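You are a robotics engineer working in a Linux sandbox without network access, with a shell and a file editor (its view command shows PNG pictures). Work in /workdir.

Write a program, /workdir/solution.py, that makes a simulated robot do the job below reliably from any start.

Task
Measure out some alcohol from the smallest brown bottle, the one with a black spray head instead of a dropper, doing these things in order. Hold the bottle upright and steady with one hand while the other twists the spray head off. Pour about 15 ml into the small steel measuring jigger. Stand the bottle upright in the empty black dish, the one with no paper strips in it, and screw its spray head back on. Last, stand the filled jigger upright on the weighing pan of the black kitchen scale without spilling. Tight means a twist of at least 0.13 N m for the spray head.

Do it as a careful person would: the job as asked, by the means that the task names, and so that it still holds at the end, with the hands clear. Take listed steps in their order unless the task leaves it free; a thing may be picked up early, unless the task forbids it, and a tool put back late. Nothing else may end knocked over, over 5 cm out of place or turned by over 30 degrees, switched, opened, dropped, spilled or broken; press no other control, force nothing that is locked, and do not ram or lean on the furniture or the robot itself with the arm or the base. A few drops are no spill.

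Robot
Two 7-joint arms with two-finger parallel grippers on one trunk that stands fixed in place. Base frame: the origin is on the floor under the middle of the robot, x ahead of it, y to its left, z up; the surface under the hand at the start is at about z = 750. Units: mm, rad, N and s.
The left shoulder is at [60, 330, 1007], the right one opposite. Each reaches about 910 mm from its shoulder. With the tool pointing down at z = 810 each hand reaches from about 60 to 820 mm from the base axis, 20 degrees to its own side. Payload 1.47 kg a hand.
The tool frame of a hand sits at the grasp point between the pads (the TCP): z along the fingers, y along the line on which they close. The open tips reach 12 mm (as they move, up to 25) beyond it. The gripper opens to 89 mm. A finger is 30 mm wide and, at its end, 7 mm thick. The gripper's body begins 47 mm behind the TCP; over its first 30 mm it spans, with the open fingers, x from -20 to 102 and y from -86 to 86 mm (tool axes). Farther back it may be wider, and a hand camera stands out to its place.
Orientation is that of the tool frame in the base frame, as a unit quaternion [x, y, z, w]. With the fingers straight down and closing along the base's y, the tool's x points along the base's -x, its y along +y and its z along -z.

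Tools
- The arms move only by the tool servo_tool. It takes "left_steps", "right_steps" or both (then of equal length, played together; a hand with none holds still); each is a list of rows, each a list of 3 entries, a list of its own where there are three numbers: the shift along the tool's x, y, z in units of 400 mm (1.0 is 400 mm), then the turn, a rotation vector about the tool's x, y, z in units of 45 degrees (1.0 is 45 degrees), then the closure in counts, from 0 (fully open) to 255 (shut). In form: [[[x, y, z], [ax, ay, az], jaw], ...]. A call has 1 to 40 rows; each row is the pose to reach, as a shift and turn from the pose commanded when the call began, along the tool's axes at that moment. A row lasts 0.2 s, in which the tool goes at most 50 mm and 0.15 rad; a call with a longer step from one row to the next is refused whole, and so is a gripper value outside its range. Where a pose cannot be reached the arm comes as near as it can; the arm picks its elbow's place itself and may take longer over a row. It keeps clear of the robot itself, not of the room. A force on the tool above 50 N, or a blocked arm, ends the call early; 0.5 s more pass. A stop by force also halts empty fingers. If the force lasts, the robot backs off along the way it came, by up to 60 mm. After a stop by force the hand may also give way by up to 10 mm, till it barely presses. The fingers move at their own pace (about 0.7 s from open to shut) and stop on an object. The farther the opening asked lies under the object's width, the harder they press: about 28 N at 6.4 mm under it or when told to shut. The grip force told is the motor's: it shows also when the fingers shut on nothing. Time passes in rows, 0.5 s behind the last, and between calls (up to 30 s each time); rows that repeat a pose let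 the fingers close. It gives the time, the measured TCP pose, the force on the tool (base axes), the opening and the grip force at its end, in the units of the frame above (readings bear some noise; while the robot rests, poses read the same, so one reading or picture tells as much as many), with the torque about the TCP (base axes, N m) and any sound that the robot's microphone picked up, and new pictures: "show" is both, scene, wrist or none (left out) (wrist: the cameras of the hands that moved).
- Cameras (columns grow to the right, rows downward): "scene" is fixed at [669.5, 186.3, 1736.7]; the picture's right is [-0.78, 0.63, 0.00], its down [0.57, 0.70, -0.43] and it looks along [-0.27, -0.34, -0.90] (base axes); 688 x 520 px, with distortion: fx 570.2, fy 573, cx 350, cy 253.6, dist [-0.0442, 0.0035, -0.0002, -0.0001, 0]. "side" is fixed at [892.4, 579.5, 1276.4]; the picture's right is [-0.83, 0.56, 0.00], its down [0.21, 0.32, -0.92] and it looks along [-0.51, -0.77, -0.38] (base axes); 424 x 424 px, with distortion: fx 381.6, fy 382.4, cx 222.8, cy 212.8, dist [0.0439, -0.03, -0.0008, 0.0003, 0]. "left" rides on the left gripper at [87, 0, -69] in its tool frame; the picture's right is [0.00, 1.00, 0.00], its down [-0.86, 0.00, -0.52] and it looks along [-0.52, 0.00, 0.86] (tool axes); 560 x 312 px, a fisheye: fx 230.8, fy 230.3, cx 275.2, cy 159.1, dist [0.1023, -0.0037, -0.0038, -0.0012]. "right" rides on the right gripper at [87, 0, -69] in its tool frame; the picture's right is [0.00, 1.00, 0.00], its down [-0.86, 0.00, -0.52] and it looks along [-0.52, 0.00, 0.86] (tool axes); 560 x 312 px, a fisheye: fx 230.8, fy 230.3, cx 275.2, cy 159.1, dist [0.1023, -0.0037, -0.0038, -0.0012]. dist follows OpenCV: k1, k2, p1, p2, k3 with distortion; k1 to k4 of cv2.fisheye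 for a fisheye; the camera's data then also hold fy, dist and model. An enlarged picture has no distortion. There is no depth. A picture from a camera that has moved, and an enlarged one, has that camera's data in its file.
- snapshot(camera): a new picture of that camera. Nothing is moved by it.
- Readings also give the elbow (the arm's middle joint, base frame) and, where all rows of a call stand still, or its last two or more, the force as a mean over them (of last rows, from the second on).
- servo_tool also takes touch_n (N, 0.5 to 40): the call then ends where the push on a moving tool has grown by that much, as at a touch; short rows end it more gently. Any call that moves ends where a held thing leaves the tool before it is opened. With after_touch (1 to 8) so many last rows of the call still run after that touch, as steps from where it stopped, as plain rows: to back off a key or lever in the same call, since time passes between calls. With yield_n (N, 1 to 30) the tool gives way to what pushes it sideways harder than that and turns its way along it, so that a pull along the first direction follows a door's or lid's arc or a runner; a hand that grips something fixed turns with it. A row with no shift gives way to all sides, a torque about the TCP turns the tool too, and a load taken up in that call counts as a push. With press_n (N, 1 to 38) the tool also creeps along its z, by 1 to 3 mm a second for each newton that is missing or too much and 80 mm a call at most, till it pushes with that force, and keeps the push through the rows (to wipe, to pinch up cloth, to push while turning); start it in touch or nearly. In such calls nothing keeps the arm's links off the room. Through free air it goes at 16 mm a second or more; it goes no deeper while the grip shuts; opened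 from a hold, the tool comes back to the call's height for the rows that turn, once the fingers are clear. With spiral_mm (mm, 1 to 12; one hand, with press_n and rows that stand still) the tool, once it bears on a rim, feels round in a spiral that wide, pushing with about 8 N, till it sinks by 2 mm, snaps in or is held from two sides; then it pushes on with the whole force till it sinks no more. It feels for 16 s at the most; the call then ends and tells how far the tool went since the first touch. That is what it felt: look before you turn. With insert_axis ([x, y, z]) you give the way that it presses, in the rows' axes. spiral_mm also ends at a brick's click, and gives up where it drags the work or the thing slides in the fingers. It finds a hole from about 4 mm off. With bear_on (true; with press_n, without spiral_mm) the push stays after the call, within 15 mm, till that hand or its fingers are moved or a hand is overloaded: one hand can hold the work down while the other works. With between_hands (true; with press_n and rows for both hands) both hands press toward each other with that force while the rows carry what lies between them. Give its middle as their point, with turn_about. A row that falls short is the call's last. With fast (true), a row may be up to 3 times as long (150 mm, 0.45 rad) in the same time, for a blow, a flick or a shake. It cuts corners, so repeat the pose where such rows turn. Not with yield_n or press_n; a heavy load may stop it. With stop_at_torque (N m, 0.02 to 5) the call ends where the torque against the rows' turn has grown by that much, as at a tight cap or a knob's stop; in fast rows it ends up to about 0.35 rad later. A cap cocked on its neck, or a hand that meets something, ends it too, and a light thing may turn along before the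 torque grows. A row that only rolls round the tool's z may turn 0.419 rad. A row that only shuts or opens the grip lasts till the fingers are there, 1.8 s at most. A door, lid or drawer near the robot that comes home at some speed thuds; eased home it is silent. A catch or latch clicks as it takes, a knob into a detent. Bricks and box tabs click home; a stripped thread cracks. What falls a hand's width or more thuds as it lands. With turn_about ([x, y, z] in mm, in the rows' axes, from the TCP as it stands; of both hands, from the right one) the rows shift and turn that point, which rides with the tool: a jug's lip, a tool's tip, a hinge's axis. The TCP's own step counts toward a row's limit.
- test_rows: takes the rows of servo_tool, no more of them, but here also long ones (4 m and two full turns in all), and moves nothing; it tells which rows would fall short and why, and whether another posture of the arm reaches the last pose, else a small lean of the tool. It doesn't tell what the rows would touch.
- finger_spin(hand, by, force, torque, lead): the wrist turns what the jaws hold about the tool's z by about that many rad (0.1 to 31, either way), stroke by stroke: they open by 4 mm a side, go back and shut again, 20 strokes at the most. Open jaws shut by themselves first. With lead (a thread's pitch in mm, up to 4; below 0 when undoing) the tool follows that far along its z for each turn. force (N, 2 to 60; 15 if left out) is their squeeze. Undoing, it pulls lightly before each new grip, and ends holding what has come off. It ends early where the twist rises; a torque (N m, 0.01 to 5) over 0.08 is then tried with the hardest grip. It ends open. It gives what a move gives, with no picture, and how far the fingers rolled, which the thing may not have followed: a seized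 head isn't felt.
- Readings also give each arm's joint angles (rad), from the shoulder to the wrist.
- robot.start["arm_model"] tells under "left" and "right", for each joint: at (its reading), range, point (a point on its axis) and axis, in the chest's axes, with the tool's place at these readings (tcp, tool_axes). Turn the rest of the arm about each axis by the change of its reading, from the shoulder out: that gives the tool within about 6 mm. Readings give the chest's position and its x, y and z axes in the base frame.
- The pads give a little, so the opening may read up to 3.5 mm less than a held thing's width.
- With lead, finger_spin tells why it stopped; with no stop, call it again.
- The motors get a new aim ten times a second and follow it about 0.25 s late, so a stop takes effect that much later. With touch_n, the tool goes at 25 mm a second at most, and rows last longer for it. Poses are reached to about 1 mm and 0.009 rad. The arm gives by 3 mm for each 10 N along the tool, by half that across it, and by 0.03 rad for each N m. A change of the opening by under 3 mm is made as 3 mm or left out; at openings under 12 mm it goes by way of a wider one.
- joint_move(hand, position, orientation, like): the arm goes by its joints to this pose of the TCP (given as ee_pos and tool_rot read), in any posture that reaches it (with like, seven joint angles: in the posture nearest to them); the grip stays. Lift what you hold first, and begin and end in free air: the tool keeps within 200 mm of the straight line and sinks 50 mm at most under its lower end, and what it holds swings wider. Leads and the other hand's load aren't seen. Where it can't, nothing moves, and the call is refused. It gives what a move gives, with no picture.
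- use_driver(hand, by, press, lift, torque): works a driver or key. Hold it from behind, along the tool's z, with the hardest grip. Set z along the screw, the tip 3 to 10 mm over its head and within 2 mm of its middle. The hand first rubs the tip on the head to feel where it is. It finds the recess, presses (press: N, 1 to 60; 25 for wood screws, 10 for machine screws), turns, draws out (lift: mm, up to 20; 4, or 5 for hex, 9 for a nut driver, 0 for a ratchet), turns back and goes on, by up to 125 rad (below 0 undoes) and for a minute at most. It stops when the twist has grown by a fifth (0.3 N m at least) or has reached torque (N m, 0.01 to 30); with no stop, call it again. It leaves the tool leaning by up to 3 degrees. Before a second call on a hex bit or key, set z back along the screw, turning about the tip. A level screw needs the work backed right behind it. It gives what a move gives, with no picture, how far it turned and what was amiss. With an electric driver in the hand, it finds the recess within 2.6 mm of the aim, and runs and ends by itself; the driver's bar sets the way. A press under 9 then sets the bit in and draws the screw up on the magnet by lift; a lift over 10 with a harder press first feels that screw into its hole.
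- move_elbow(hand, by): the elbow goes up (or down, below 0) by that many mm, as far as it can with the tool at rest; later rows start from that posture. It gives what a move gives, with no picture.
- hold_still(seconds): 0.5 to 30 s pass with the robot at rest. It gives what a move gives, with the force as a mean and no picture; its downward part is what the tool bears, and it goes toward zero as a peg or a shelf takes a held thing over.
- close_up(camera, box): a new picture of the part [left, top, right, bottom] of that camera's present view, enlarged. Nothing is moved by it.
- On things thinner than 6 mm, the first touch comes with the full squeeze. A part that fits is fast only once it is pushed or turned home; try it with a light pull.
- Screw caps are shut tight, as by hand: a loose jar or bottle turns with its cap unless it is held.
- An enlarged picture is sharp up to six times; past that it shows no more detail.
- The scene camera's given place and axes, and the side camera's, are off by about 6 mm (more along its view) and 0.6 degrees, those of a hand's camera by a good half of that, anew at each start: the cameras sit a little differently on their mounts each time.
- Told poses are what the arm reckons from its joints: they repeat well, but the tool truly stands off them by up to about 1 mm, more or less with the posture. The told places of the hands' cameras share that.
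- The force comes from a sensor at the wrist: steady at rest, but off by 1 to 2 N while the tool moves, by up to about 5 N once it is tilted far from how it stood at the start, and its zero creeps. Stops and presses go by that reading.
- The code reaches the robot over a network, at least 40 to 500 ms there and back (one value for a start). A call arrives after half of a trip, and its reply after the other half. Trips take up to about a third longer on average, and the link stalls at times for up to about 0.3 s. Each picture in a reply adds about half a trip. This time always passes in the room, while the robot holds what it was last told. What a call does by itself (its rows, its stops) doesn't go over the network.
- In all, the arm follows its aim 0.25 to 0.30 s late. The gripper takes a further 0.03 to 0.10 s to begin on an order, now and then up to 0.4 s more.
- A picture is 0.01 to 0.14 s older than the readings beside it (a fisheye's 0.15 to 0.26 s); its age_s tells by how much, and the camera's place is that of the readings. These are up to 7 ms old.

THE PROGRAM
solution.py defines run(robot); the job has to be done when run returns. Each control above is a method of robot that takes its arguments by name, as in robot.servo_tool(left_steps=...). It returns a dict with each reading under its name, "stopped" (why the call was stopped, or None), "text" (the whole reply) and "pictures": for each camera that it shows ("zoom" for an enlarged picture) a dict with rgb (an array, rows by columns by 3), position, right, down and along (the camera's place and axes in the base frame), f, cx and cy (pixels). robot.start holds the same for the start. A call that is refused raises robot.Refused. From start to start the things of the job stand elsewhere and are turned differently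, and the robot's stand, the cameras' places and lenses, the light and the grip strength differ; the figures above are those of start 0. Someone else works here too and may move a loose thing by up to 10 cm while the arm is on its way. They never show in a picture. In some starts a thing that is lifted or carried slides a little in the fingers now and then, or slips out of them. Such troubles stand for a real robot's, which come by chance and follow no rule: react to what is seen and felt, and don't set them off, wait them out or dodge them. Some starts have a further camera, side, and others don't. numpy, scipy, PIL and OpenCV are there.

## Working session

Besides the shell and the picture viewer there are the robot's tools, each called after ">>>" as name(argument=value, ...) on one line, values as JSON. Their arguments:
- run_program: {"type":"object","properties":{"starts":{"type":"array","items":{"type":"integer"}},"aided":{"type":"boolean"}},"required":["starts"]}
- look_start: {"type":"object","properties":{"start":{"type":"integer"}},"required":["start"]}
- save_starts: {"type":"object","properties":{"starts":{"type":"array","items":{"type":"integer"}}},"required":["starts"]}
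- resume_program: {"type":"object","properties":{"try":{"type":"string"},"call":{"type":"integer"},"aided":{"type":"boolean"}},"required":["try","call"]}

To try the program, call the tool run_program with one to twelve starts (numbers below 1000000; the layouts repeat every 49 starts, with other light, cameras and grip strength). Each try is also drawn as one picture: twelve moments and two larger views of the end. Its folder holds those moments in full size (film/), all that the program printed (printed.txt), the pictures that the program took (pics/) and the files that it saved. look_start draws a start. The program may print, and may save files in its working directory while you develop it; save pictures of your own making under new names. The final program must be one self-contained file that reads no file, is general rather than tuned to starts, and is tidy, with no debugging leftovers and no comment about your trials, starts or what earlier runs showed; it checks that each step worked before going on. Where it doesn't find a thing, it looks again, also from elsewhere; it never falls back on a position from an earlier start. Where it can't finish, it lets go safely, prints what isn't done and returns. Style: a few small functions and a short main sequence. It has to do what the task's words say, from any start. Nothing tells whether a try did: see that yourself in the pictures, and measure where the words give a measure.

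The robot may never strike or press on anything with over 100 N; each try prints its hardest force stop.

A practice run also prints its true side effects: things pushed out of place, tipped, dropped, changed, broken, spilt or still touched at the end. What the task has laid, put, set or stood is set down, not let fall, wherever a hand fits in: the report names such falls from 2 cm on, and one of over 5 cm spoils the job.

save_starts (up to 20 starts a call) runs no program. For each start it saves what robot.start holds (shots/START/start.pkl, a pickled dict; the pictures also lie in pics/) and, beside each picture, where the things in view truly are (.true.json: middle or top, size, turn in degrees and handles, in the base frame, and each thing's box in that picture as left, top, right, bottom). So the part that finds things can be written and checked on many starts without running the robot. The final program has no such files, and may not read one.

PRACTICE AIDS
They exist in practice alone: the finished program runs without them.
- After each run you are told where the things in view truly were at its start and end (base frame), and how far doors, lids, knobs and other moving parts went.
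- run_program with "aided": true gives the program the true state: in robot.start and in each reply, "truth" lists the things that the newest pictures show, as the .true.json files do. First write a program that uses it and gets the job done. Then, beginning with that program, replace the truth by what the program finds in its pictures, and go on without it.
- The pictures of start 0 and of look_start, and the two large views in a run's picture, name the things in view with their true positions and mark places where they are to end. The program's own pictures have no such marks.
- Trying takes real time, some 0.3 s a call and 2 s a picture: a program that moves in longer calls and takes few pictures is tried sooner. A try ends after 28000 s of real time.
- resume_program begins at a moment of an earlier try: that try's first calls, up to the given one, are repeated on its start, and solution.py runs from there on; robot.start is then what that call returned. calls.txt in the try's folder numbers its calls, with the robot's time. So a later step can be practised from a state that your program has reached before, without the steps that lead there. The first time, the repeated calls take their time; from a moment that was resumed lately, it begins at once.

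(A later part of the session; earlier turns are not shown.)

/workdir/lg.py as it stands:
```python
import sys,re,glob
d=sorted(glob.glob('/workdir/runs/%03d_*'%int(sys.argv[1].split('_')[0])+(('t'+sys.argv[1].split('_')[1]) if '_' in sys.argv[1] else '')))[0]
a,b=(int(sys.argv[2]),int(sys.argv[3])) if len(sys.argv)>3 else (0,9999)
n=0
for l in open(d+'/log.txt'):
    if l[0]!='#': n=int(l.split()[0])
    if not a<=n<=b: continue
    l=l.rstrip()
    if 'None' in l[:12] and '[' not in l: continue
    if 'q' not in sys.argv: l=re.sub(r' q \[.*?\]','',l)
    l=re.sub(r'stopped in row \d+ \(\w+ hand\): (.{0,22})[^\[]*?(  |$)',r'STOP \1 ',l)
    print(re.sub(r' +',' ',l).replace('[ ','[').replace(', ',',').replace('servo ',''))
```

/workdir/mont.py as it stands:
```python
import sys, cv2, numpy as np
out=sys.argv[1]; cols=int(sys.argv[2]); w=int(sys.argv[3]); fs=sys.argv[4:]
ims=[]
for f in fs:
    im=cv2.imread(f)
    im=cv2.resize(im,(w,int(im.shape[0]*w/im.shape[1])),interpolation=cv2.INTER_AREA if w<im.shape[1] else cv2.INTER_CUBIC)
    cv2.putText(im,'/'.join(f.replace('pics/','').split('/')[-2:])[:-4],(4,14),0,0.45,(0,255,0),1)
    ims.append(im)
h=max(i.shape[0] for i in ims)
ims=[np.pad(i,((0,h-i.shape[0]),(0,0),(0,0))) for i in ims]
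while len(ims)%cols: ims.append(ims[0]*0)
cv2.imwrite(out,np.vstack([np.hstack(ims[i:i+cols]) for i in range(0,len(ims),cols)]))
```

```bash
cd /workdir; python lg.py 30_0 | cut -c1-170 | grep -v '^# rough' | sed -n 1,260p
```

```text
1 4.3 l joint [449.9 190.1 1099.9 -0. 75.1] F [-0.1 0.2 0. ] Tz -0.02 w 88.8
2 8.5 r joint [450.1 -189.9 1099.5 0.1 75.1] F [-0.3 -0.1 0.3] Tz 0.0 w 88.8 head[725,-194,760,0,-50]
# fine bottle 0.01 [713.6 -302.4 750. 0. ] | true [725,-194,750,0,-50] v2
# fine bottle 0.28 [479.2 84.4 750. 0. ] | true [725,-194,750,0,-50] v3
# fine bottle 0.35 [447.6 -140.4 750. 0. ] | true [725,-194,750,0,-50] v4
# fine bottle 0.00 [708.8 -207.2 750. 0. ] | true [725,-194,750,0,-50] v5
# fine jigger 0.01 [717.6 -334. 750. 0. ] | true [768,-117,750,0,130] v6
# fine jigger 0.24 [459.6 -156.4 750. 0. ] | true [768,-117,750,0,130] v7
# fine jigger 0.01 [672.8 -213.6 750. 0. ] | true [768,-117,750,0,130] v8
# fine jigger 0.27 [467.2 44.8 750. 0. ] | true [768,-117,750,0,130] v9
# fine dish 0.59 [425.4 -171.6 750. 0. ] | true [425,-166,750,0,-12] v10
# fine scale 0.65 [369.6 80.4 750. 0. ] | true [370,80,750,0,-90] v11
15 23.4 l joint [539.9 190.4 1029.9 0.1 34.7] F [-0.4 0.2 -0.2] Tz -0.02 w 88.8
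16 25.7 r joint [539.9 -190. 1030.2 -0.1 34.8] F [-1.4 -0.1 0.7] Tz 0.01 w 88.8
# fine bottle 0.57 [724. -195.2 750. 0. ] | true [725,-194,750,0,-50] v13
# fine jigger 0.70 [766. -118. 750. 0.] | true [768,-117,750,0,130] v14
# plan jigger [766. -118. 750. 0.] ((0.41 left -33.33) (0.54 right -32.00)) | true [768,-117,750,0,130]
21 36.2 r joint [400. -519.5 1099.7 40.2 65. ] F [-0.3 -0.6 0. ] Tz 0.01 w 88.8
22 38.2 l joint [719.3 -86.6 1008.3 -33.2 30. ] F [-0.7 0. -0.1] Tz 0.05 w 88.8
# fine jigger 0.67 [768. -118. 750. 0.] | true [768,-117,750,0,130] v16
25 40.6 l [697.4 -72.6 864.3 -33.4 30. ] F [-0.8 -0.1 -0.1] Tz 0.07 w 88.8
# fine jigger 0.79 [768. -116.8 750. 0. ] | true [768,-117,750,0,130] v18
28 42.9 l [697.4 -72.8 864.4 -33.5 30. ] F [-0.7 0. -0.1] Tz 0.05 w 60.0
29 45.0 l [764.7 -113.8 787.6 -33.4 30.1] F [-0.8 0.1 -0.2] Tz 0.05 w 60.0
30 46.5 l [764.5 -114. 787.8 -33.4 30.1] F [-0.7 0. -0.1] Tz 0.04 w 30.8
31 50.6 l [764.2 -114.2 913. -33.4 30.1] F [-0.5 0.1 -0.9] Tz 0.03 w 30.8 jigger[768,-117,875,0,131]
# put jigger [560. -80. 750. 0.] 0.07 [530. -75.7 928.5 -8.1 30. ] | true [768,-117,875,0,131]
32 53.7 l [529.7 -75.5 928.5 -7.9 29.7] F [-0.7 -0.1 -0.7] Tz 0.02 w 30.8 jigger[534,-77,891,1,156]
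33 56.4 l [555.1 -80.1 809.6 -8.3 30.1] F [-0.6 -0.1 -0.8] Tz 0.03 w 30.8 jigger[559,-82,772,0,155]
34 59.8 l [555.5 -80.2 787.8 -8.4 30.1] F [-0.6 -0.1 0.3] Tz 0.0 w 30.8 STOP the force on the tool jigger[560,-82,750,0,155]
35 61.2 l [555.6 -79.7 787.8 -7.9 30. ] F [-0.5 0.2 0.1] Tz -0.01 w 60.5 jigger[560,-81,750,0,156]
36 63.3 l [479.3 -67.6 863.2 -8.4 30.2] F [-0.5 0.2 -0.4] Tz -0.02 w 60.5
37 64.8 l [478.5 -68.4 863.2 -8.4 30.2] F [-0.6 0.2 -0.3] Tz -0.01 w 88.3
# fine jigger 0.72 [560. -80. 750. 0.] | true [560,-81,750,0,156] v20
40 67.3 l [504.5 -70.8 1009. -8.4 30.1] F [-0.7 0. -0.2] Tz 0.01 w 88.3
# plan bottle [590. -210. 750. 0.] ((1.71 left 11.85)) | true [725,-194,750,0,-50]
# plan bottle [680. -120. 750. 0.] ((1.69 left -86.37)) | true [725,-194,750,0,-50]
# plan bottle [560. -270. 750. 0.] ((1.54 left 7.20)) | true [725,-194,750,0,-50]
# plan bottle [640. -250. 750. 0.] ((1.36 left -95.39)) | true [725,-194,750,0,-50]
# plan bottle [640. -170. 750. 0.] ((1.41 left 13.89)) | true [725,-194,750,0,-50]
# plan bottle [680. -60. 750. 0.] ((2.59 left -91.40)) | true [725,-194,750,0,-50]
# plan bottle [724. -195.2 750. 0. ] ((0.50 left -1.00) (0.55 right 37.88)) | true [725,-194,750,0,-50]
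41 74.5 l joint [658.7 -194.2 997.7 -0.9 15. ] F [-0.8 -0.1 -0.3] Tz -0.01 w 88.3
# fine bottle 0.43 [732. -194.8 750. 0. ] | true [725,-194,750,0,-50] v22
44 76.9 l [628.4 -193.5 844.9 -0.9 15. ] F [-0.7 0.1 -0.3] Tz -0.01 w 88.3
# fine bottle 0.69 [726. -193.6 750. 0. ] | true [725,-194,750,0,-50] v24
47 79.0 l [628.6 -193.4 845.2 -0.9 15. ] F [-0.8 0. -0.1] Tz -0.01 w 62.3
48 81.0 l [718.2 -193.5 792.1 -1.2 15.1] F [-0.7 0.2 -0.1] Tz -0.04 w 62.3
49 82.5 l [718.1 -193.6 792.1 -1.3 15.1] F [-1. 0.2 -0.1] Tz -0.03 w 36.3
50 86.6 l [718.2 -193.4 917.1 -1.3 15.1] F [-0.8 0.3 -1.4] Tz -0.05 w 36.3 bottle[725,-194,875,0,-50] head[725,-194,885,0,-50]
# put bottle [590. -210. 750. 0.] 0.22 [556.4 -224.8 924.8 23.9 15. ] | true [725,-194,875,0,-50]
51 88.9 l [556. -225.2 924.6 24.1 15.2] F [-0.8 0.3 -1.3] Tz -0.1 w 36.3 bottle[562,-223,883,0,-24] head[562,-223,893,0,-24]
52 91.7 l [584. -212.8 814.6 23.5 14.7] F [-1. 0.4 -1.4] Tz -0.12 w 36.3 bottle[590,-210,773,1,-25] head[590,-210,783,1,-25]
53 95.2 l [582. -212.8 791.9 23.8 15. ] F [-0.7 0.3 0.4] Tz -0.14 w 36.3 STOP the force on the tool bottle[588,-211,750,0,-24] head[588,-211,760,0,-24]
54 96.6 l [582. -212.8 791.9 23.8 15. ] F [-1.2 0.3 -0.2] Tz -0.11 w 62.3 bottle[589,-211,750,0,-24] head[589,-211,760,0,-24]
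55 98.7 l [503.5 -248.2 845.7 23.7 14.9] F [-1. 0.5 -0.2] Tz -0.13 w 62.3
56 100.0 l [503.3 -248.1 844.8 23.7 14.9] F [-1. 0.1 -0.1] Tz -0.09 w 88.3
# fine bottle 0.63 [590. -210. 750. 0.] | true [589,-211,750,0,-24] v26
59 102.2 l [530.1 -236. 998. 23.6 15. ] F [-1.1 0.6 -0.5] Tz -0.16 w 88.3
# plan bottle [590. -210. 750. 0.] ((1.62 left 11.85)) | true [589,-211,750,0,-24]
60 104.2 l joint [526.2 -222.5 997.4 11.8 15.2] F [-0.8 0.4 -0.5] Tz -0.09 w 88.3
# fine bottle 0.42 [594. -209.2 750. 0. ] | true [589,-211,750,0,-24] v28
63 106.6 l [497.6 -230.6 845.1 12. 15. ] F [-1. 0.5 -0.3] Tz -0.09 w 88.3
# fine bottle 0.63 [590. -210. 750. 0.] | true [589,-211,750,0,-24] v30
66 108.4 l [497.1 -230.7 845.5 12. 15. ] F [-1.1 0.3 -0.4] Tz -0.08 w 62.3
67 110.7 l [583.3 -211.1 792.6 11.7 14.9] F [-1.2 0.3 -0.1] Tz -0.09 w 62.3
68 112.1 l [582.8 -211.6 792.8 11.7 14.9] F [-1. 0.1 -0.3] Tz -0.1 w 36.8 bottle[589,-211,750,0,-25] head[589,-211,760,0,-25]
69 114.9 r joint [590.2 -209.5 993.2 11.8 89.9] F [0. -0.4 0.5] Tz 0.01 w 88.8
70 116.3 r [590. -209.7 993.1 11.8 89.9] F [-0.2 -0.3 0.4] Tz 0.0 w 36.3
71 119.6 r [589.4 -210.1 842.8 -23.5 90.4] F [0.1 -0.4 0.2] Tz 0.0 w 36.3
72 120.9 r [589.4 -210.6 843. -23.5 90.4] F [-0.5 -2.3 1.3] Tz -0.01 w 21.6 bottle[589,-210,750,0,-25] head[589,-210,760,0,-25]
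73 123.6 r [589.4 -210.9 843.7 46.8 90. ] F [-1. -2.5 0.4] Tz 0.02 w 21.6 head[589,-210,761,0,46]
74 124.9 r [590.5 -209.5 843.9 46.8 89.6] F [-0.2 0.1 0.1] Tz 0.0 w 32.0 bottle[589,-211,750,0,-25] head[589,-211,761,0,46]
75 127.6 r [590.2 -209.8 843.1 -23.2 89.9] F [-0.1 -0.4 0.4] Tz 0.0 w 31.5
76 128.8 r [590. -210.7 843.3 -23.2 89.8] F [-0.8 -2.9 0.9] Tz -0.01 w 22.1 bottle[589,-210,750,0,-25] head[589,-210,761,0,46]
77 131.5 r [589.5 -209.6 843.9 46.8 90.2] F [-0.4 -3.4 -0.4] Tz -0.01 w 22.1 head[589,-210,762,0,116]
78 132.8 r [590.3 -209.2 844.3 46.7 90.1] F [-0.2 -0.2 0. ] Tz 0.01 w 32.0 bottle[589,-211,750,0,-25] head[589,-211,762,0,116]
79 135.5 r [589.8 -210.2 844.8 -23.2 90.1] F [-0.2 -0.3 0.5] Tz 0.01 w 32.0
80 136.8 r [589.6 -210.7 844.9 -23.3 90. ] F [0.1 -3.3 -0.1] Tz 0.01 w 22.1 bottle[589,-210,750,0,-25] head[589,-210,762,0,116]
81 139.5 r [589.9 -210.3 845.5 46.9 89.8] F [-1.5 -2.7 2.8] Tz 0.01 w 22.1 head[589,-210,762,0,-174]
82 140.8 r [590.5 -209.3 844.4 46.9 89.8] F [-0.4 -0.9 0.6] Tz -0.01 w 32.0 bottle[589,-211,750,0,-25] head[589,-211,762,0,-174]
83 143.5 r [589. -210.1 845.2 -23.5 90.1] F [-0.3 -0.6 0.2] Tz 0.01 w 32.0
84 144.8 r [589.1 -210.6 845.4 -23.5 90.1] F [-0.5 -2.2 0.7] Tz -0.01 w 21.6
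85 147.4 r [589.6 -210.5 845.9 47. 90. ] F [-2.2 -3. 1.2] Tz -0.01 w 21.6 bottle[590,-210,750,0,-25] head[590,-210,763,0,-104]
86 148.7 r [589.9 -209.7 846. 47. 90. ] F [-0.4 -0.4 0.4] Tz 0.0 w 32.0 bottle[589,-211,750,0,-25] head[589,-211,763,0,-104]
87 151.4 r [590.1 -209.4 846. -23.5 90. ] F [0. -0.5 0.5] Tz 0.0 w 32.0
88 152.7 r [590.2 -210.7 846.1 -23.5 90. ] F [-1.2 -3. 1. ] Tz -0.01 w 21.6 bottle[589,-210,750,0,-25] head[589,-210,763,0,-103]
89 155.4 r [589.9 -209.8 846.6 46.7 89.8] F [-1.5 -3.4 0.8] Tz 0.02 w 21.6 head[589,-210,763,0,-33]
90 156.9 r [590.1 -209.7 846.5 46.7 90.1] F [-1.3 -2.7 -0.1] Tz 0.01 w 21.6 STOP the force on the tool 
91 158.2 r [589.9 -209.1 847.5 46.7 89.6] F [0. -0.4 0.5] Tz 0.01 w 32.0 bottle[589,-211,750,0,-25] head[589,-211,763,0,-33]
92 160.8 r [590.2 -210.2 846.4 -23.3 90. ] F [-0.7 -0.4 0.6] Tz 0.0 w 32.0
93 162.1 r [590.4 -210.7 846. -23.3 90. ] F [-0.6 -2. 2.1] Tz -0.01 w 22.1 bottle[590,-210,750,0,-25] head[590,-210,763,0,-33]
94 164.8 r [590.1 -209.7 847. 46.8 90. ] F [-0.8 -1.4 0.5] Tz 0.0 w 22.1 bottle[589,-210,750,0,-25] head[590,-210,765,0,37]
95 167.5 r [589.8 -209. 859.2 46.7 89.9] F [-0.6 -0.4 0.1] Tz 0.0 w 22.1 bottle[589,-211,750,0,-25] head[589,-209,777,0,37]
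96 169.4 r [590.1 -210.6 873.4 11.7 90.1] F [-0.7 -0.5 0.6] Tz 0.0 w 22.1 head[589,-210,791,0,5]
97 172.6 r [590. -210. 992.9 11.7 90.2] F [-0.5 -0.7 0.2] Tz 0.0 w 22.1 head[588,-210,910,0,5]
# neck bottle 0.85 [587.6 -210.6 750. 0. ] [590. -210. 750. 0.] | true [589,-211,750,0,-25] v31
99 175.7 r joint [400.4 -519.1 1100.8 39.8 65.1] F [-0.7 -0.1 0.4] Tz -0.04 w 22.1 head[413,-508,1020,25,33]
100 178.3 l [583. -211. 918. 11.9 15. ] F [-1.3 0.6 -1.4] Tz -0.13 w 36.8 bottle[589,-210,875,0,-25]
101 180.4 l [547.6 -81.9 921.8 11.8 15. ] F [-1. 0.5 -1.2] Tz -0.1 w 36.8 bottle[554,-82,879,0,-25]
102 183.3 l [524.3 -87.8 901.5 11.6 64.8] F [-0.6 0.5 -1. ] Tz -0.03 w 36.8 bottle[526,-88,849,50,-38]
# fine jigger 0.66 [559.2 -81.2 750. 0. ] | true [560,-81,750,0,156] v33
105 185.7 l [522.5 -88.9 867.5 11.5 74.2] F [-0.4 0.4 -0.9] Tz -0.01 w 36.8 bottle[523,-89,818,59,-44]
# level 0.98 [559.8 -81.5 752.8] 30.00 0.91
# pour 59.00 0.00
107 187.1 l [521.8 -89.1 865.8 11.7 75.2] F [-0.5 0.6 -1.1] Tz -0.02 w 36.8 bottle[522,-89,816,60,-44]
# level 0.97 [559.5 -81.5 752.6] 30.00 0.90
# pour 60.50 0.00
109 188.4 l [521.3 -88.4 865.7 11.6 77.2] F [-0.7 0.6 -0.8] Tz -0.02 w 36.8 bottle[521,-89,817,62,-46]
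110 None l close bottle[522,-89,817,62,-46]
# level 0.98 [559.9 -81.2 752.4] 30.00 0.89
# pour 62.00 0.00
111 189.7 l [521.3 -88.9 863.6 11.8 78.5] F [-0.3 0.7 -1.1] Tz -0.01 w 36.8 bottle[521,-89,816,64,-47]
# level 0.98 [559.5 -81.5 752.2] 30.00 0.90
# pour 63.50 0.00
113 191.0 l [521. -90. 862.6 11.6 79.8] F [-0.2 0.5 -1.1] Tz -0.01 w 36.8 bottle[521,-90,815,65,-49]
114 None l close bottle[521,-90,815,65,-48]
# level 0.98 [560.2 -81.2 752.6] 30.00 0.89
# pour 65.00 0.00
115 192.3 l [521.7 -88.4 861.2 11.8 81.8] F [-0.7 0.6 -1. ] Tz -0.01 w 36.8 bottle[522,-89,814,67,-50]
116 None l close bottle[522,-89,815,67,-50]
# level 0.97 [559.9 -81.5 751.7] 30.00 0.90
# pour 66.50 0.00
117 193.6 l [521.6 -89.4 862.4 11.8 82.6] F [-0.4 0.4 -1.1] Tz -0.01 w 36.8 bottle[521,-90,816,68,-51]
# level 0.98 [559.8 -81.5 752.2] 30.00 0.90
# pour 68.00 0.00
119 194.9 l [520.7 -89. 861. 11.7 84.3] F [-0.4 0.5 -1.1] Tz 0.0 w 36.8 bottle[520,-89,815,70,-53]
# level 0.97 [560.2 -81.2 752. ] 30.50 0.89
# pour 69.50 0.22
121 196.2 l [521.6 -89.3 862. 11.7 86.4] F [-0.4 0.5 -1.1] Tz -0.01 w 36.8 bottle[521,-89,817,72,-55]
# level 0.96 [560.2 -81.5 752.3] 30.50 0.88
# pour 71.00 0.22
123 197.5 l [521.6 -89.3 859.6 11.7 87.3] F [-0.6 0.3 -0.8] Tz 0.0 w 36.8 bottle[521,-89,816,73,-56]
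# level 0.96 [559.9 -81.6 752.1] 30.50 0.88
# pour 72.50 0.22
125 198.8 l [521.3 -88.3 861. 11.6 89.1] F [-0.6 0.4 -0.9] Tz -0.01 w 36.8 bottle[520,-88,818,74,-58]
# level 0.96 [559.8 -81.2 752.5] 30.00 0.91
# pour 74.00 0.00
127 200.1 l [521.6 -89.2 860.6 11.6 90.3] F [-0.3 0.5 -1. ] Tz 0.01 w 36.8 bottle[520,-89,818,76,-60]
# level 0.95 [560.2 -81.5 752.7] 30.50 0.89
# pour 75.50 0.22
129 201.5 l [521.8 -89.4 861.4 12.1 92.3] F [-0.5 0.5 -1. ] Tz 0.01 w 36.8 bottle[520,-89,820,77,-62]
# level 0.94 [560.2 -81.5 752. ] 30.50 0.36
# pour 77.00 0.22
131 202.8 l [522.3 -88.5 861. 11.6 93. ] F [-0.3 0.4 -0.8] Tz 0.0 w 36.8 bottle[521,-89,820,78,-63]
# level 0.94 [560.2 -81.5 752.7] 34.00 0.70
# pour 78.50 1.80
133 204.3 l [521.9 -88.8 862. 11.6 95.3] F [-0.4 0.6 -1. ] Tz 0.01 w 36.8 bottle[520,-89,823,80,-66]
# level 0.93 [560.2 -81.5 752. ] 38.50 0.57
# pour 80.00 4.03
135 205.6 l [522.2 -88.7 862.6 11.5 96.3] F [-0.2 0.5 -0.9] Tz 0.01 w 36.8 bottle[520,-89,824,82,-67]
# level 0.93 [560.5 -81.5 752.3] 44.00 0.57
# pour 81.50 7.06
137 207.0 l [522.7 -88.4 863. 12. 98.3] F [-0.5 0.5 -0.9] Tz 0.02 w 36.8 bottle[520,-89,826,83,-69]
# level 0.93 [560.1 -81.9 752.2] 46.50 0.33
# pour 83.00 8.55
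139 208.3 l [523.3 -89.4 862.7 11.5 99.2] F [-0.4 0.4 -0.9] Tz 0.01 w 36.8 bottle[521,-89,826,84,-71]
140 None l close bottle[521,-90,826,84,-71]
# level 0.91 [560.5 -81.5 752.6] 49.00 0.82
# pour 84.50 10.11
141 209.6 l [522.4 -88.3 864. 12. 101. ] F [-0.3 0.6 -0.9] Tz 0.02 w 36.8 bottle[520,-89,829,86,-73]
# level 0.91 [560.5 -81.2 752.7] 51.50 0.85
# pour 86.00 11.76
143 210.9 l [523.2 -89.1 863.7 11.6 102.4] F [-0.5 0.5 -0.8] Tz 0.02 w 36.8 bottle[521,-89,829,88,-75]
# level 0.91 [560.5 -81.5 752.3] 56.00 0.77
# pour 87.50 14.91
145 213.6 l [524.3 -88.6 880.7 11.9 60.1] F [-0.7 0.8 -0.9] Tz -0.07 w 36.8 bottle[527,-88,827,45,-35]
146 215.6 l [547.6 -83.1 912.1 11.5 15.3] F [-1.1 0.6 -1.1] Tz -0.13 w 36.3 bottle[553,-83,869,0,-30]
# put bottle [425.4 -171.6 755. 0. ] 0.92 [388.8 -169. 929.8 -4.1 15. ] | true [553,-83,869,0,-30]
147 218.2 l [388.9 -169. 929.4 -4.1 15. ] F [-1.4 0.6 -1.2] Tz -0.07 w 36.3 bottle[394,-170,886,0,-45] head[414,-508,1020,25,33]
148 220.1 l [330.9 -164.7 850.3 -3.9 15. ] F [-1.1 0.5 -1. ] Tz -0.05 w 36.3 bottle[336,-166,807,0,-45]
149 None l snaps bottle[337,-166,807,0,-45]
# fine dish 0.50 [421.2 -168.6 750. 0. ] | true [425,-166,750,0,-12] v35
151 223.3 l [414.1 -168.3 819.3 -4.3 14.9] F [-1.2 0.8 -1.3] Tz -0.11 w 36.3 bottle[420,-170,776,0,-46]
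152 226.7 l [414. -168.8 798.1 -4.3 14.9] F [-1.2 0.6 -0.3] Tz -0.08 w 36.3 STOP the force on the tool bottle[420,-170,755,0,-46]
153 227.9 l [413. -168. 798.1 -4.3 14.9] F [-1.4 0.7 -0.4] Tz -0.08 w 46.5
154 229.4 l [413. -168. 798.1 -4.3 14.9] F [-1.4 0.7 -0.2] Tz -0.07 w 36.3
# neck bottle 0.75 [418.2 -169.3 755. 0. ] [421.2 -168.6 755. 0. ] | true [420,-170,755,0,-46] v36
156 233.1 r joint [417.9 -169.4 998.2 -4. 89.8] F [-0.7 -0.6 0.2] Tz 0.01 w 21.6 head[417,-169,915,0,-8]
157 234.9 r [418.3 -169.7 929.8 -4.5 90.2] F [-0.8 -0.3 0.3] Tz 0.0 w 21.6 head[417,-169,847,0,-8]
158 240.2 r [418.2 -169.2 870.5 -4.5 89.8] F [-0.7 -0.4 0.6] Tz 0.01 w 21.6 head[417,-169,788,0,-8]
159 242.1 r [418.5 -169.5 868.3 30.6 90.1] F [-0.9 -0.7 0.8] Tz 0.0 w 21.6 head[417,-170,785,0,27]
160 244.5 r [418.5 -169.2 859.8 30.5 90.1] F [-0.6 -0.5 1.1] Tz 0.01 w 21.6 STOP the force on the tool bottle[420,-170,755,0,-47] head[417,-170,777,0,27]
161 252.6 r [421.4 -169.3 850.9 30.3 90.1] F [-0.7 0.7 1.2] Tz 0.02 w 21.6 STOP it sank and bears agai head[420,-170,768,0,26]
162 257.0 r [421.3 -169.9 850.5 -40.1 89.9] F [-0.4 -4.1 0.7] Tz 0.03 w 21.6 bottle[420,-169,755,0,-46] head[420,-169,768,0,-44]
163 258.3 r [421.4 -169.3 850.6 -39.6 89.8] F [-0.8 -0.2 0.3] Tz 0.01 w 32.0 bottle[420,-170,755,0,-47] head[420,-170,768,0,-44]
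164 261.0 r [421.3 -169.4 849.5 30.5 90.1] F [-0.6 -0.5 0.5] Tz 0.0 w 32.0
165 262.3 r [421.3 -169.4 849.5 30.4 90.1] F [-0.5 -0.8 0.7] Tz -0.01 w 21.6
166 266.7 r [421.5 -170. 849.1 -39.6 89.9] F [-0.3 -4. 0.7] Tz 0.02 w 21.6 bottle[420,-169,755,0,-47] head[420,-169,767,0,-114]
167 268.0 r [421.4 -169.5 849.2 -39.6 89.9] F [-0.5 0. 0.7] Tz 0.01 w 32.0 bottle[420,-170,755,0,-47] head[420,-170,767,0,-114]
168 270.7 r [421.7 -169.1 849.5 30.7 89.8] F [-0.8 -0.5 0.4] Tz 0.0 w 32.0
169 271.9 r [421.7 -169. 849.5 30.7 89.8] F [-1.1 -0.2 0.3] Tz -0.01 w 22.1 head[420,-170,767,0,-115]
170 276.4 r [421.6 -170. 848.8 -39.4 89.7] F [-0.5 -4.4 1. ] Tz 0.03 w 22.1 bottle[420,-169,755,0,-47] head[420,-169,767,0,175]
171 277.7 r [421.7 -168.5 848.7 -39.4 89.7] F [-0.7 -0.8 0.8] Tz 0.01 w 32.0 bottle[420,-170,755,0,-47] head[420,-170,767,0,175]
172 280.4 r [421.4 -170.2 850. 30.9 89.7] F [-0.9 -0.7 0.6] Tz 0.01 w 32.0
173 281.6 r [421.3 -169.9 850. 30.9 89.7] F [-1.3 1. 0.7] Tz 0.01 w 22.1
174 286.1 r [421. -170.3 849.3 -39.2 89.5] F [0. -3.1 -0.1] Tz 0.0 w 22.1 head[420,-169,766,0,105]
175 287.7 r [421.3 -169.3 849.4 -39.2 89.5] F [-1. -0.8 0.1] Tz 0.01 w 32.0 head[420,-170,766,0,105]
176 290.4 r [421. -169.5 849.4 30.5 89.9] F [-0.7 -0.8 0.3] Tz 0.01 w 32.0
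177 291.8 r [420.8 -169.6 849.4 30.6 90.3] F [-1.2 0.3 0.6] Tz 0.03 w 21.6
178 296.2 r [421.3 -170.3 848.6 -38.9 90.1] F [-1. -2.2 1.2] Tz 0.21 w 21.6 head[420,-170,766,0,35]
179 297.5 r [421.8 -169.5 848.6 -39.4 90.2] F [-0.5 -0.3 0.8] Tz 0.01 w 32.0 head[420,-170,766,0,36]
180 300.2 r [420.7 -170. 849.3 30.7 90.2] F [-0.9 -0.5 0.1] Tz 0.0 w 32.0
181 301.5 r [421.1 -169.8 849.5 30.9 89.9] F [-1.2 -1. 0.1] Tz 0.0 w 21.6
182 303.3 r [420.8 -170. 849.5 20. 89.8] F [-1.1 -0.8 0.9] Tz -0.14 w 21.6 STOP the torque grew by the bottle[420,-170,755,0,-48] head[420,-170,765,0,25]
183 304.6 r [420.8 -170. 849.5 20.1 89.8] F [-0.5 -0.8 0.8] Tz 0.01 w 32.0
# turned 361.18 True
184 305.9 r [420.8 -170. 849.5 20.1 89.8] F [-0.3 -0.9 0.9] Tz 0.0 w 44.9
185 307.6 r [420.7 -169.9 1000.2 20.1 89.8] F [-0.6 -0.3 0.6] Tz 0.01 w 44.9
186 309.0 r [420.7 -169.9 999.4 20.1 89.8] F [-0.7 -0.5 0.6] Tz 0.0 w 88.8
187 311.3 r joint [399.5 -520.6 1100.7 39.9 65. ] F [-0.7 -0.5 0.5] Tz -0.01 w 88.8 bottle[419,-170,755,0,-48] head[419,-170,765,0,25]
188 312.5 l [413. -168.6 798.1 -4.7 14.9] F [-0.8 0.8 -0.3] Tz -0.11 w 62.3
189 314.6 l [327.3 -161.6 850.2 -4.5 15. ] F [-0.6 0.6 -0.6] Tz -0.09 w 62.3
190 316.1 l [327.4 -161.8 850.3 -4.5 15. ] F [-0.9 0.7 -0.7] Tz -0.1 w 88.8
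# fine bottle 0.52 [418.6 -169.3 755. 0. ] | true [419,-170,755,0,-48] v38
193 318.4 l [355.7 -164.2 1003. -4.5 15. ] F [-1. 0.5 -0.4] Tz -0.07 w 88.8
# in dish True
# plan jigger [559.2 -81.2 750. 0. ] ((0.83 left -19.67) (0.69 right 81.14)) | true [560,-81,750,0,156]
194 323.6 l joint [399.9 520.6 1100.1 -39.9 65. ] F [-0.2 0.5 0. ] Tz -0.02 w 88.8
195 326.0 r joint [551.1 -137.1 1008.9 81.3 30.1] F [-0.7 -0.7 0.4] Tz -0.08 w 88.8
# fine jigger 0.58 [559.2 -83.2 750. 0. ] | true [560,-81,750,0,156] v40
198 328.5 r [546.7 -162.9 863.2 80.9 29.8] F [-1.3 -0.3 0.3] Tz -0.17 w 88.8
# fine jigger 0.63 [560.4 -83.2 750. 0. ] | true [560,-81,750,0,156] v42
201 330.7 r [546.6 -162.8 863.5 80.9 29.8] F [-1.3 -0.2 0.2] Tz -0.17 w 60.0
202 332.8 r [559.2 -86.3 787.9 81.4 30.2] F [-1.3 -0.2 0.3] Tz -0.16 w 60.0
203 334.4 r [559.6 -87.2 787.7 81.3 30.1] F [-1. -0.9 0.6] Tz -0.15 w 30.4 jigger[561,-81,750,0,155]
204 338.5 r [560.1 -87.2 913.4 81.3 29.9] F [-0.1 -0.4 -0.2] Tz -0.03 w 30.8 jigger[561,-83,869,7,155]
# put jigger [384.6 80.4 768. 0. ] 0.30 [386.6 50.2 946.5 93.7 30. ] | true [561,-83,869,7,155]
205 341.2 r [385.8 50.4 945.9 93.4 30.2] F [-0.6 -0.7 0. ] Tz -0.09 w 30.8 jigger[385,55,901,7,167]
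206 343.1 r [391. -2.2 881.6 94. 30. ] F [-0.5 -0.7 -0.4] Tz -0.07 w 30.8 jigger[390,2,837,7,168]
# fine scale 0.71 [369.6 78. 750. 0. ] | true [370,80,750,0,-90] v44
209 346.3 r [384.5 74. 827.8 93.6 30.3] F [-0.1 -0.7 -0.4] Tz -0.02 w 30.8 jigger[384,79,783,7,167]
210 349.2 r [384.7 73.9 811.6 93.6 29.6] F [-0.7 -1.1 0.5] Tz -0.13 w 30.8 STOP the force on the tool jigger[384,79,768,7,167]
211 350.7 r [384.6 73.9 811.6 93.6 29.6] F [-0.9 -1.1 0.4] Tz -0.13 w 59.6 jigger[383,72,768,0,166]
212 352.8 r [389.8 -3.9 882. 93.5 30.3] F [-0.7 -0.8 0.1] Tz -0.12 w 59.6
213 354.1 r [389.8 -3.8 882.1 93.5 30.3] F [-0.7 -0.6 0. ] Tz -0.1 w 88.3
# fine jigger 0.28 [326.6 2.8 768. 0. ] | true [383,72,768,0,166] v46
# fine jigger 0.24 [431.4 71.2 768. 0. ] | true [383,72,768,0,166] v47
# fine jigger 0.19 [456.6 2.4 768. 0. ] | true [383,72,768,0,166] v48
# fine jigger 0.21 [395.4 4.4 768. 0. ] | true [383,72,768,0,166] v49
219 357.9 r [388.1 21.9 1026.3 93.7 30. ] F [-0.9 -0.5 0.3] Tz -0.13 w 88.8
220 360.4 l joint [450.2 190. 1099.6 0. 75.1] F [-0.4 0.7 -0.2] Tz -0.04 w 88.8
221 363.9 r joint [450. -189.7 1100.2 -0.1 74.9] F [-0.9 -0.8 0.3] Tz 0.03 w 88.3
# fine jigger 0.34 [377.8 65.6 750. 0. ] | true [383,72,768,0,166] v51
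# fine jigger 0.29 [459.4 -157.2 750. 0. ] | true [383,72,768,0,166] v52
# fine jigger 0.28 [465.8 44. 750. 0. ] | true [383,72,768,0,166] v53
227 368.3 l joint [539.7 190.3 1029.3 0. 34.9] F [-0.8 0.7 -0.4] Tz -0.1 w 88.8
228 370.7 r joint [539.8 -189.3 1029.4 0.1 34.8] F [-1.1 -0.5 0.5] Tz 0.06 w 88.3
# fine jigger 0.19 [459.8 -146. 750. 0. ] | true [383,72,768,0,166] v55
232 374.6 l joint [640.6 149.9 991. -15. 30.1] F [-1.1 1.2 0.4] Tz -0.11 w 88.8
233 376.8 r joint [640.3 -149.1 989.7 14.9 30. ] F [-1.3 -0.7 0.5] Tz 0.03 w 88.8
# fine jigger 0.00 [465.4 -141.2 750. 0. ] | true [383,72,768,0,166] v57
# fine jigger 0.22 [590.6 2.4 750. 0. ] | true [383,72,768,0,166] v58
# fine jigger 0.09 [535.8 51.6 750. 0. ] | true [383,72,768,0,166] v59
239 382.0 l joint [380. 300.4 1050. -39.9 54.9] F [-0.7 0.7 -0.4] Tz -0.01 w 88.8
240 384.1 r joint [379.4 -299.5 1049.5 39.9 54.9] F [-0.5 -0.9 0.7] Tz 0.04 w 88.3
# fine jigger 0.22 [302.6 62.4 750. 0. ] | true [383,72,768,0,166] v61
# FAILED cannot find the jigger again
```

```bash
cd /workdir; python lg.py 30_1 | cut -c1-190 | grep '^#' | sed -n 22,60p
```

```text
# plan bottle [390. -150. 750. 0.] ((1.31 left -85.40)) | true [775,-144,750,0,-50]
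# plan bottle [610. -150. 750. 0.] ((1.21 left -87.67)) | true [775,-144,750,0,-50]
# plan bottle [550. -200. 750. 0.] ((1.14 left -8.92)) | true [775,-144,750,0,-50]
# plan bottle [500. -344.8 750. 0. ] ((2.09 left -76.06) (2.54 right -60.65)) | true [775,-144,750,0,-50]
# rough bottle (0.49 [436. -336.8 0. ]) (0.44 [496. -336.8 0. ]) (0.43 [628. -264.8 0. ]) | true [775,-144,750,0,-50]
# fine bottle 0.32 [438. -334.8 750. 0. ] | true [775,-144,750,0,-50] v15
# fine bottle 0.34 [496. -329.6 750. 0. ] | true [775,-144,750,0,-50] v16
# fine bottle 0.18 [633.6 -261.6 750. 0. ] | true [775,-144,750,0,-50] v17
# rough bottle (0.36 [500. -100.8 0. ]) (0.32 [496. -344.8 0. ]) | true [775,-144,750,0,-50]
# fine bottle 0.17 [496.8 -96.4 750. 0. ] | true [775,-144,750,0,-50] v19
# fine bottle 0.41 [499.2 -342.8 750. 0. ] | true [775,-144,750,0,-50] v20
# plan bottle [499.2 -342.8 750. 0. ] ((2.05 left -76.03) (2.47 right -60.39)) | true [775,-144,750,0,-50]
# rough bottle (0.52 [439.2 -338.8 0. ]) (0.47 [499.2 -330.8 0. ]) (0.40 [627.2 -262.8 0. ]) | true [775,-144,750,0,-50]
# fine bottle 0.36 [435.2 -329.2 750. 0. ] | true [775,-144,750,0,-50] v22
# fine bottle 0.35 [496.4 -329.6 750. 0. ] | true [775,-144,750,0,-50] v23
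# fine bottle 0.19 [629.6 -262. 750. 0. ] | true [775,-144,750,0,-50] v24
# rough bottle (0.38 [499.2 -98.8 0. ]) (0.32 [499.2 -342.8 0. ]) (0.32 [447.2 -294.8 0. ]) | true [775,-144,750,0,-50]
# fine bottle 0.16 [497.2 -94. 750. 0. ] | true [775,-144,750,0,-50] v26
# fine bottle 0.41 [495.2 -349.6 750. 0. ] | true [775,-144,750,0,-50] v27
# plan bottle [495.2 -349.6 750. 0. ] ((2.09 left -87.27) (2.70 right 57.23)) | true [775,-144,750,0,-50]
# rough bottle (0.50 [439.2 -333.6 0. ]) (0.45 [499.2 -337.6 0. ]) | true [775,-144,750,0,-50]
# fine bottle 0.36 [438.4 -324. 750. 0. ] | true [775,-144,750,0,-50] v29
# fine bottle 0.34 [498.4 -335.2 750. 0. ] | true [775,-144,750,0,-50] v30
# rough bottle (0.34 [499.2 -341.6 0. ]) (0.33 [499.2 -101.6 0. ]) (0.31 [443.2 -313.6 0. ]) | true [775,-144,750,0,-50]
# fine bottle 0.40 [495.2 -349.6 750. 0. ] | true [775,-144,750,0,-50] v32
# plan bottle [495.2 -349.6 750. 0. ] ((2.09 left -87.27) (2.70 right 57.23)) | true [775,-144,750,0,-50]
# rough bottle (0.49 [439.2 -333.6 0. ]) (0.44 [499.2 -337.6 0. ]) | true [775,-144,750,0,-50]
# fine bottle 0.36 [438.4 -324. 750. 0. ] | true [775,-144,750,0,-50] v34
# fine bottle 0.36 [498.4 -334.4 750. 0. ] | true [775,-144,750,0,-50] v35
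# rough bottle (0.34 [499.2 -341.6 0. ]) (0.33 [499.2 -101.6 0. ]) (0.30 [439.2 -317.6 0. ]) | true [775,-144,750,0,-50]
# fine bottle 0.40 [496. -348.8 750. 0. ] | true [775,-144,750,0,-50] v37
# plan bottle [496. -348.8 750. 0. ] ((2.08 left -87.19) (2.70 right -61.19)) | true [775,-144,750,0,-50]
# rough bottle (0.49 [440. -332.8 0. ]) (0.45 [500. -336.8 0. ]) | true [775,-144,750,0,-50]
# fine bottle 0.35 [438.4 -324. 750. 0. ] | true [775,-144,750,0,-50] v39
# fine bottle 0.35 [499.2 -338. 750. 0. ] | true [775,-144,750,0,-50] v40
# rough bottle (0.35 [500. -100.8 0. ]) (0.33 [496. -344.8 0. ]) | true [775,-144,750,0,-50]
# fine bottle 0.17 [496.8 -96.4 750. 0. ] | true [775,-144,750,0,-50] v42
# fine bottle 0.38 [500. -342. 750. 0.] | true [775,-144,750,0,-50] v43
# plan bottle [500. -342. 750. 0.] ((2.05 left -75.95) (2.45 right -60.28)) | true [775,-144,750,0,-50]
```

View /workdir/runs/030_start0/film.png

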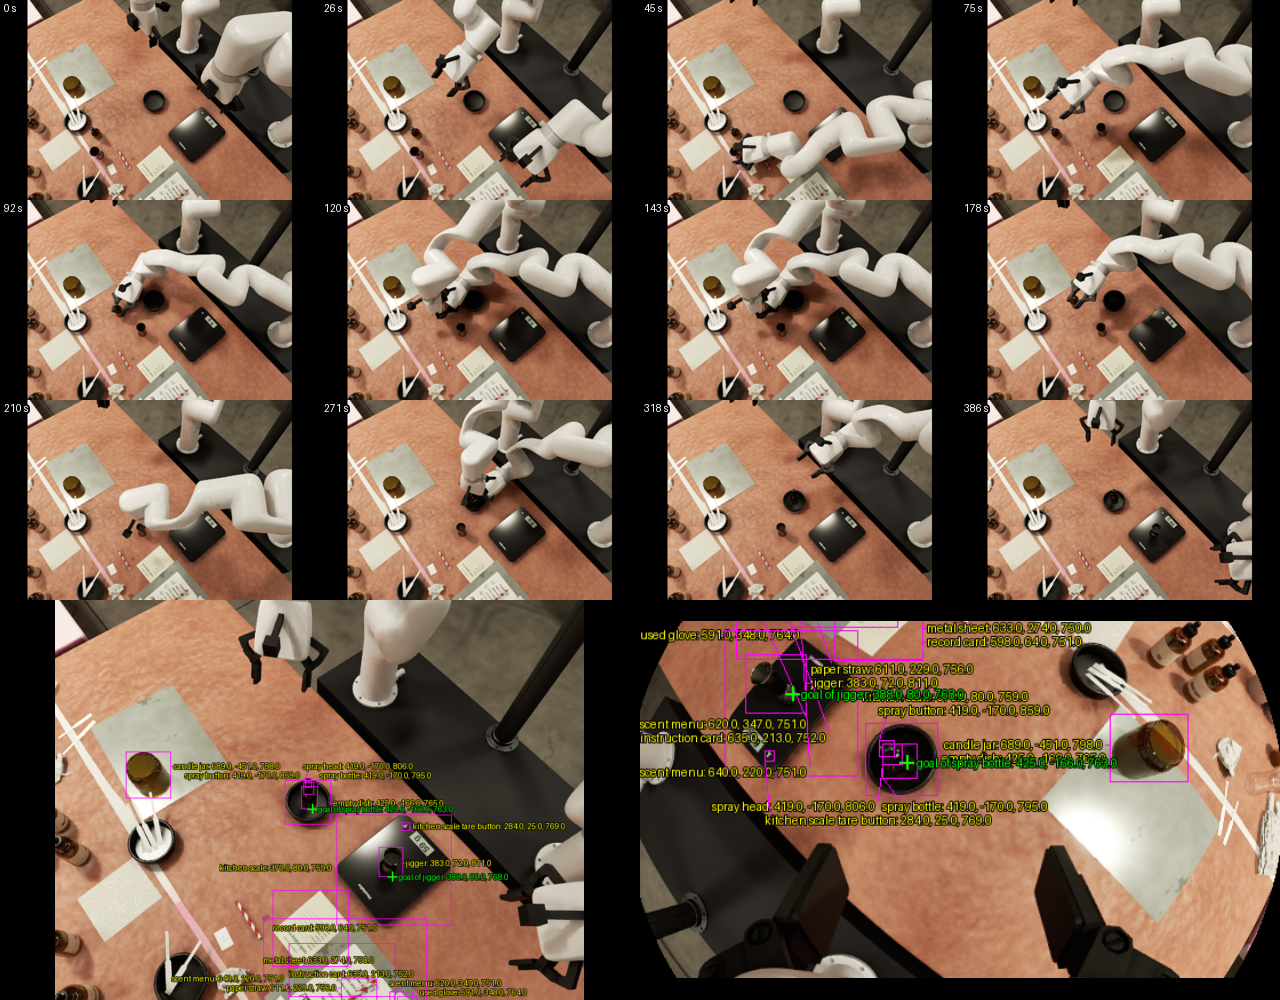

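```bash
cd /workdir; ls runs/030_start0/pics/*.png | tail -42 | tr '\n' ' '; P=runs/030_start0/pics; python mont.py v/a.png 4 390 $P/042_left.png $P/043_zoom.png $P/144_zoom.png $P/149_left.png $P/150_zoom.png $P/155_zoom.png $P/191_left.png $P/192_zoom.png $P/207_right.png $P/208_zoom.png $P/214_right.png $P/215_zoom.png
```

```text
runs/030_start0/pics/153_zoom.png runs/030_start0/pics/155_zoom.png runs/030_start0/pics/157_zoom.png runs/030_start0/pics/159_zoom.png runs/030_start0/pics/161_zoom.png runs/030_start0/pics/163_zoom.png runs/030_start0/pics/165_zoom.png runs/030_start0/pics/167_zoom.png runs/030_start0/pics/170_zoom.png runs/030_start0/pics/172_zoom.png runs/030_start0/pics/177_left.png runs/030_start0/pics/178_zoom.png runs/030_start0/pics/184_zoom.png runs/030_start0/pics/225_left.png runs/030_start0/pics/226_zoom.png runs/030_start0/pics/231_right.png runs/030_start0/pics/232_zoom.png runs/030_start0/pics/234_right.png runs/030_start0/pics/235_zoom.png runs/030_start0/pics/243_right.png runs/030_start0/pics/244_zoom.png runs/030_start0/pics/250_right.png runs/030_start0/pics/251_zoom.png runs/030_start0/pics/252_zoom.png runs/030_start0/pics/253_zoom.png runs/030_start0/pics/254_zoom.png runs/030_start0/pics/259_left.png runs/030_start0/pics/260_right.png runs/030_start0/pics/261_zoom.png runs/030_start0/pics/262_zoom.png runs/030_start0/pics/263_zoom.png runs/030_start0/pics/266_left.png runs/030_start0/pics/267_right.png runs/030_start0/pics/268_zoom.png runs/030_start0/pics/272_left.png runs/030_start0/pics/273_right.png runs/030_start0/pics/274_zoom.png runs/030_start0/pics/275_zoom.png runs/030_start0/pics/276_zoom.png runs/030_start0/pics/279_left.png runs/030_start0/pics/280_right.png runs/030_start0/pics/281_zoom.png [ WARN:0@0.014] global loadsave.cpp:275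 findDecoder imread_('runs/030_start0/pics/042_left.png'): can't open/read file: check file path/integrity
Traceback (most recent call last):
  File "/workdir/mont.py", line 6, in <module>
    im=cv2.resize(im,(w,int(im.shape[0]*w/im.shape[1])),interpolation=cv2.INTER_AREA if w<im.shape[1] else cv2.INTER_CUBIC)
                            ^^^^^^^^
AttributeError: 'NoneType' object has no attribute 'shape'
```

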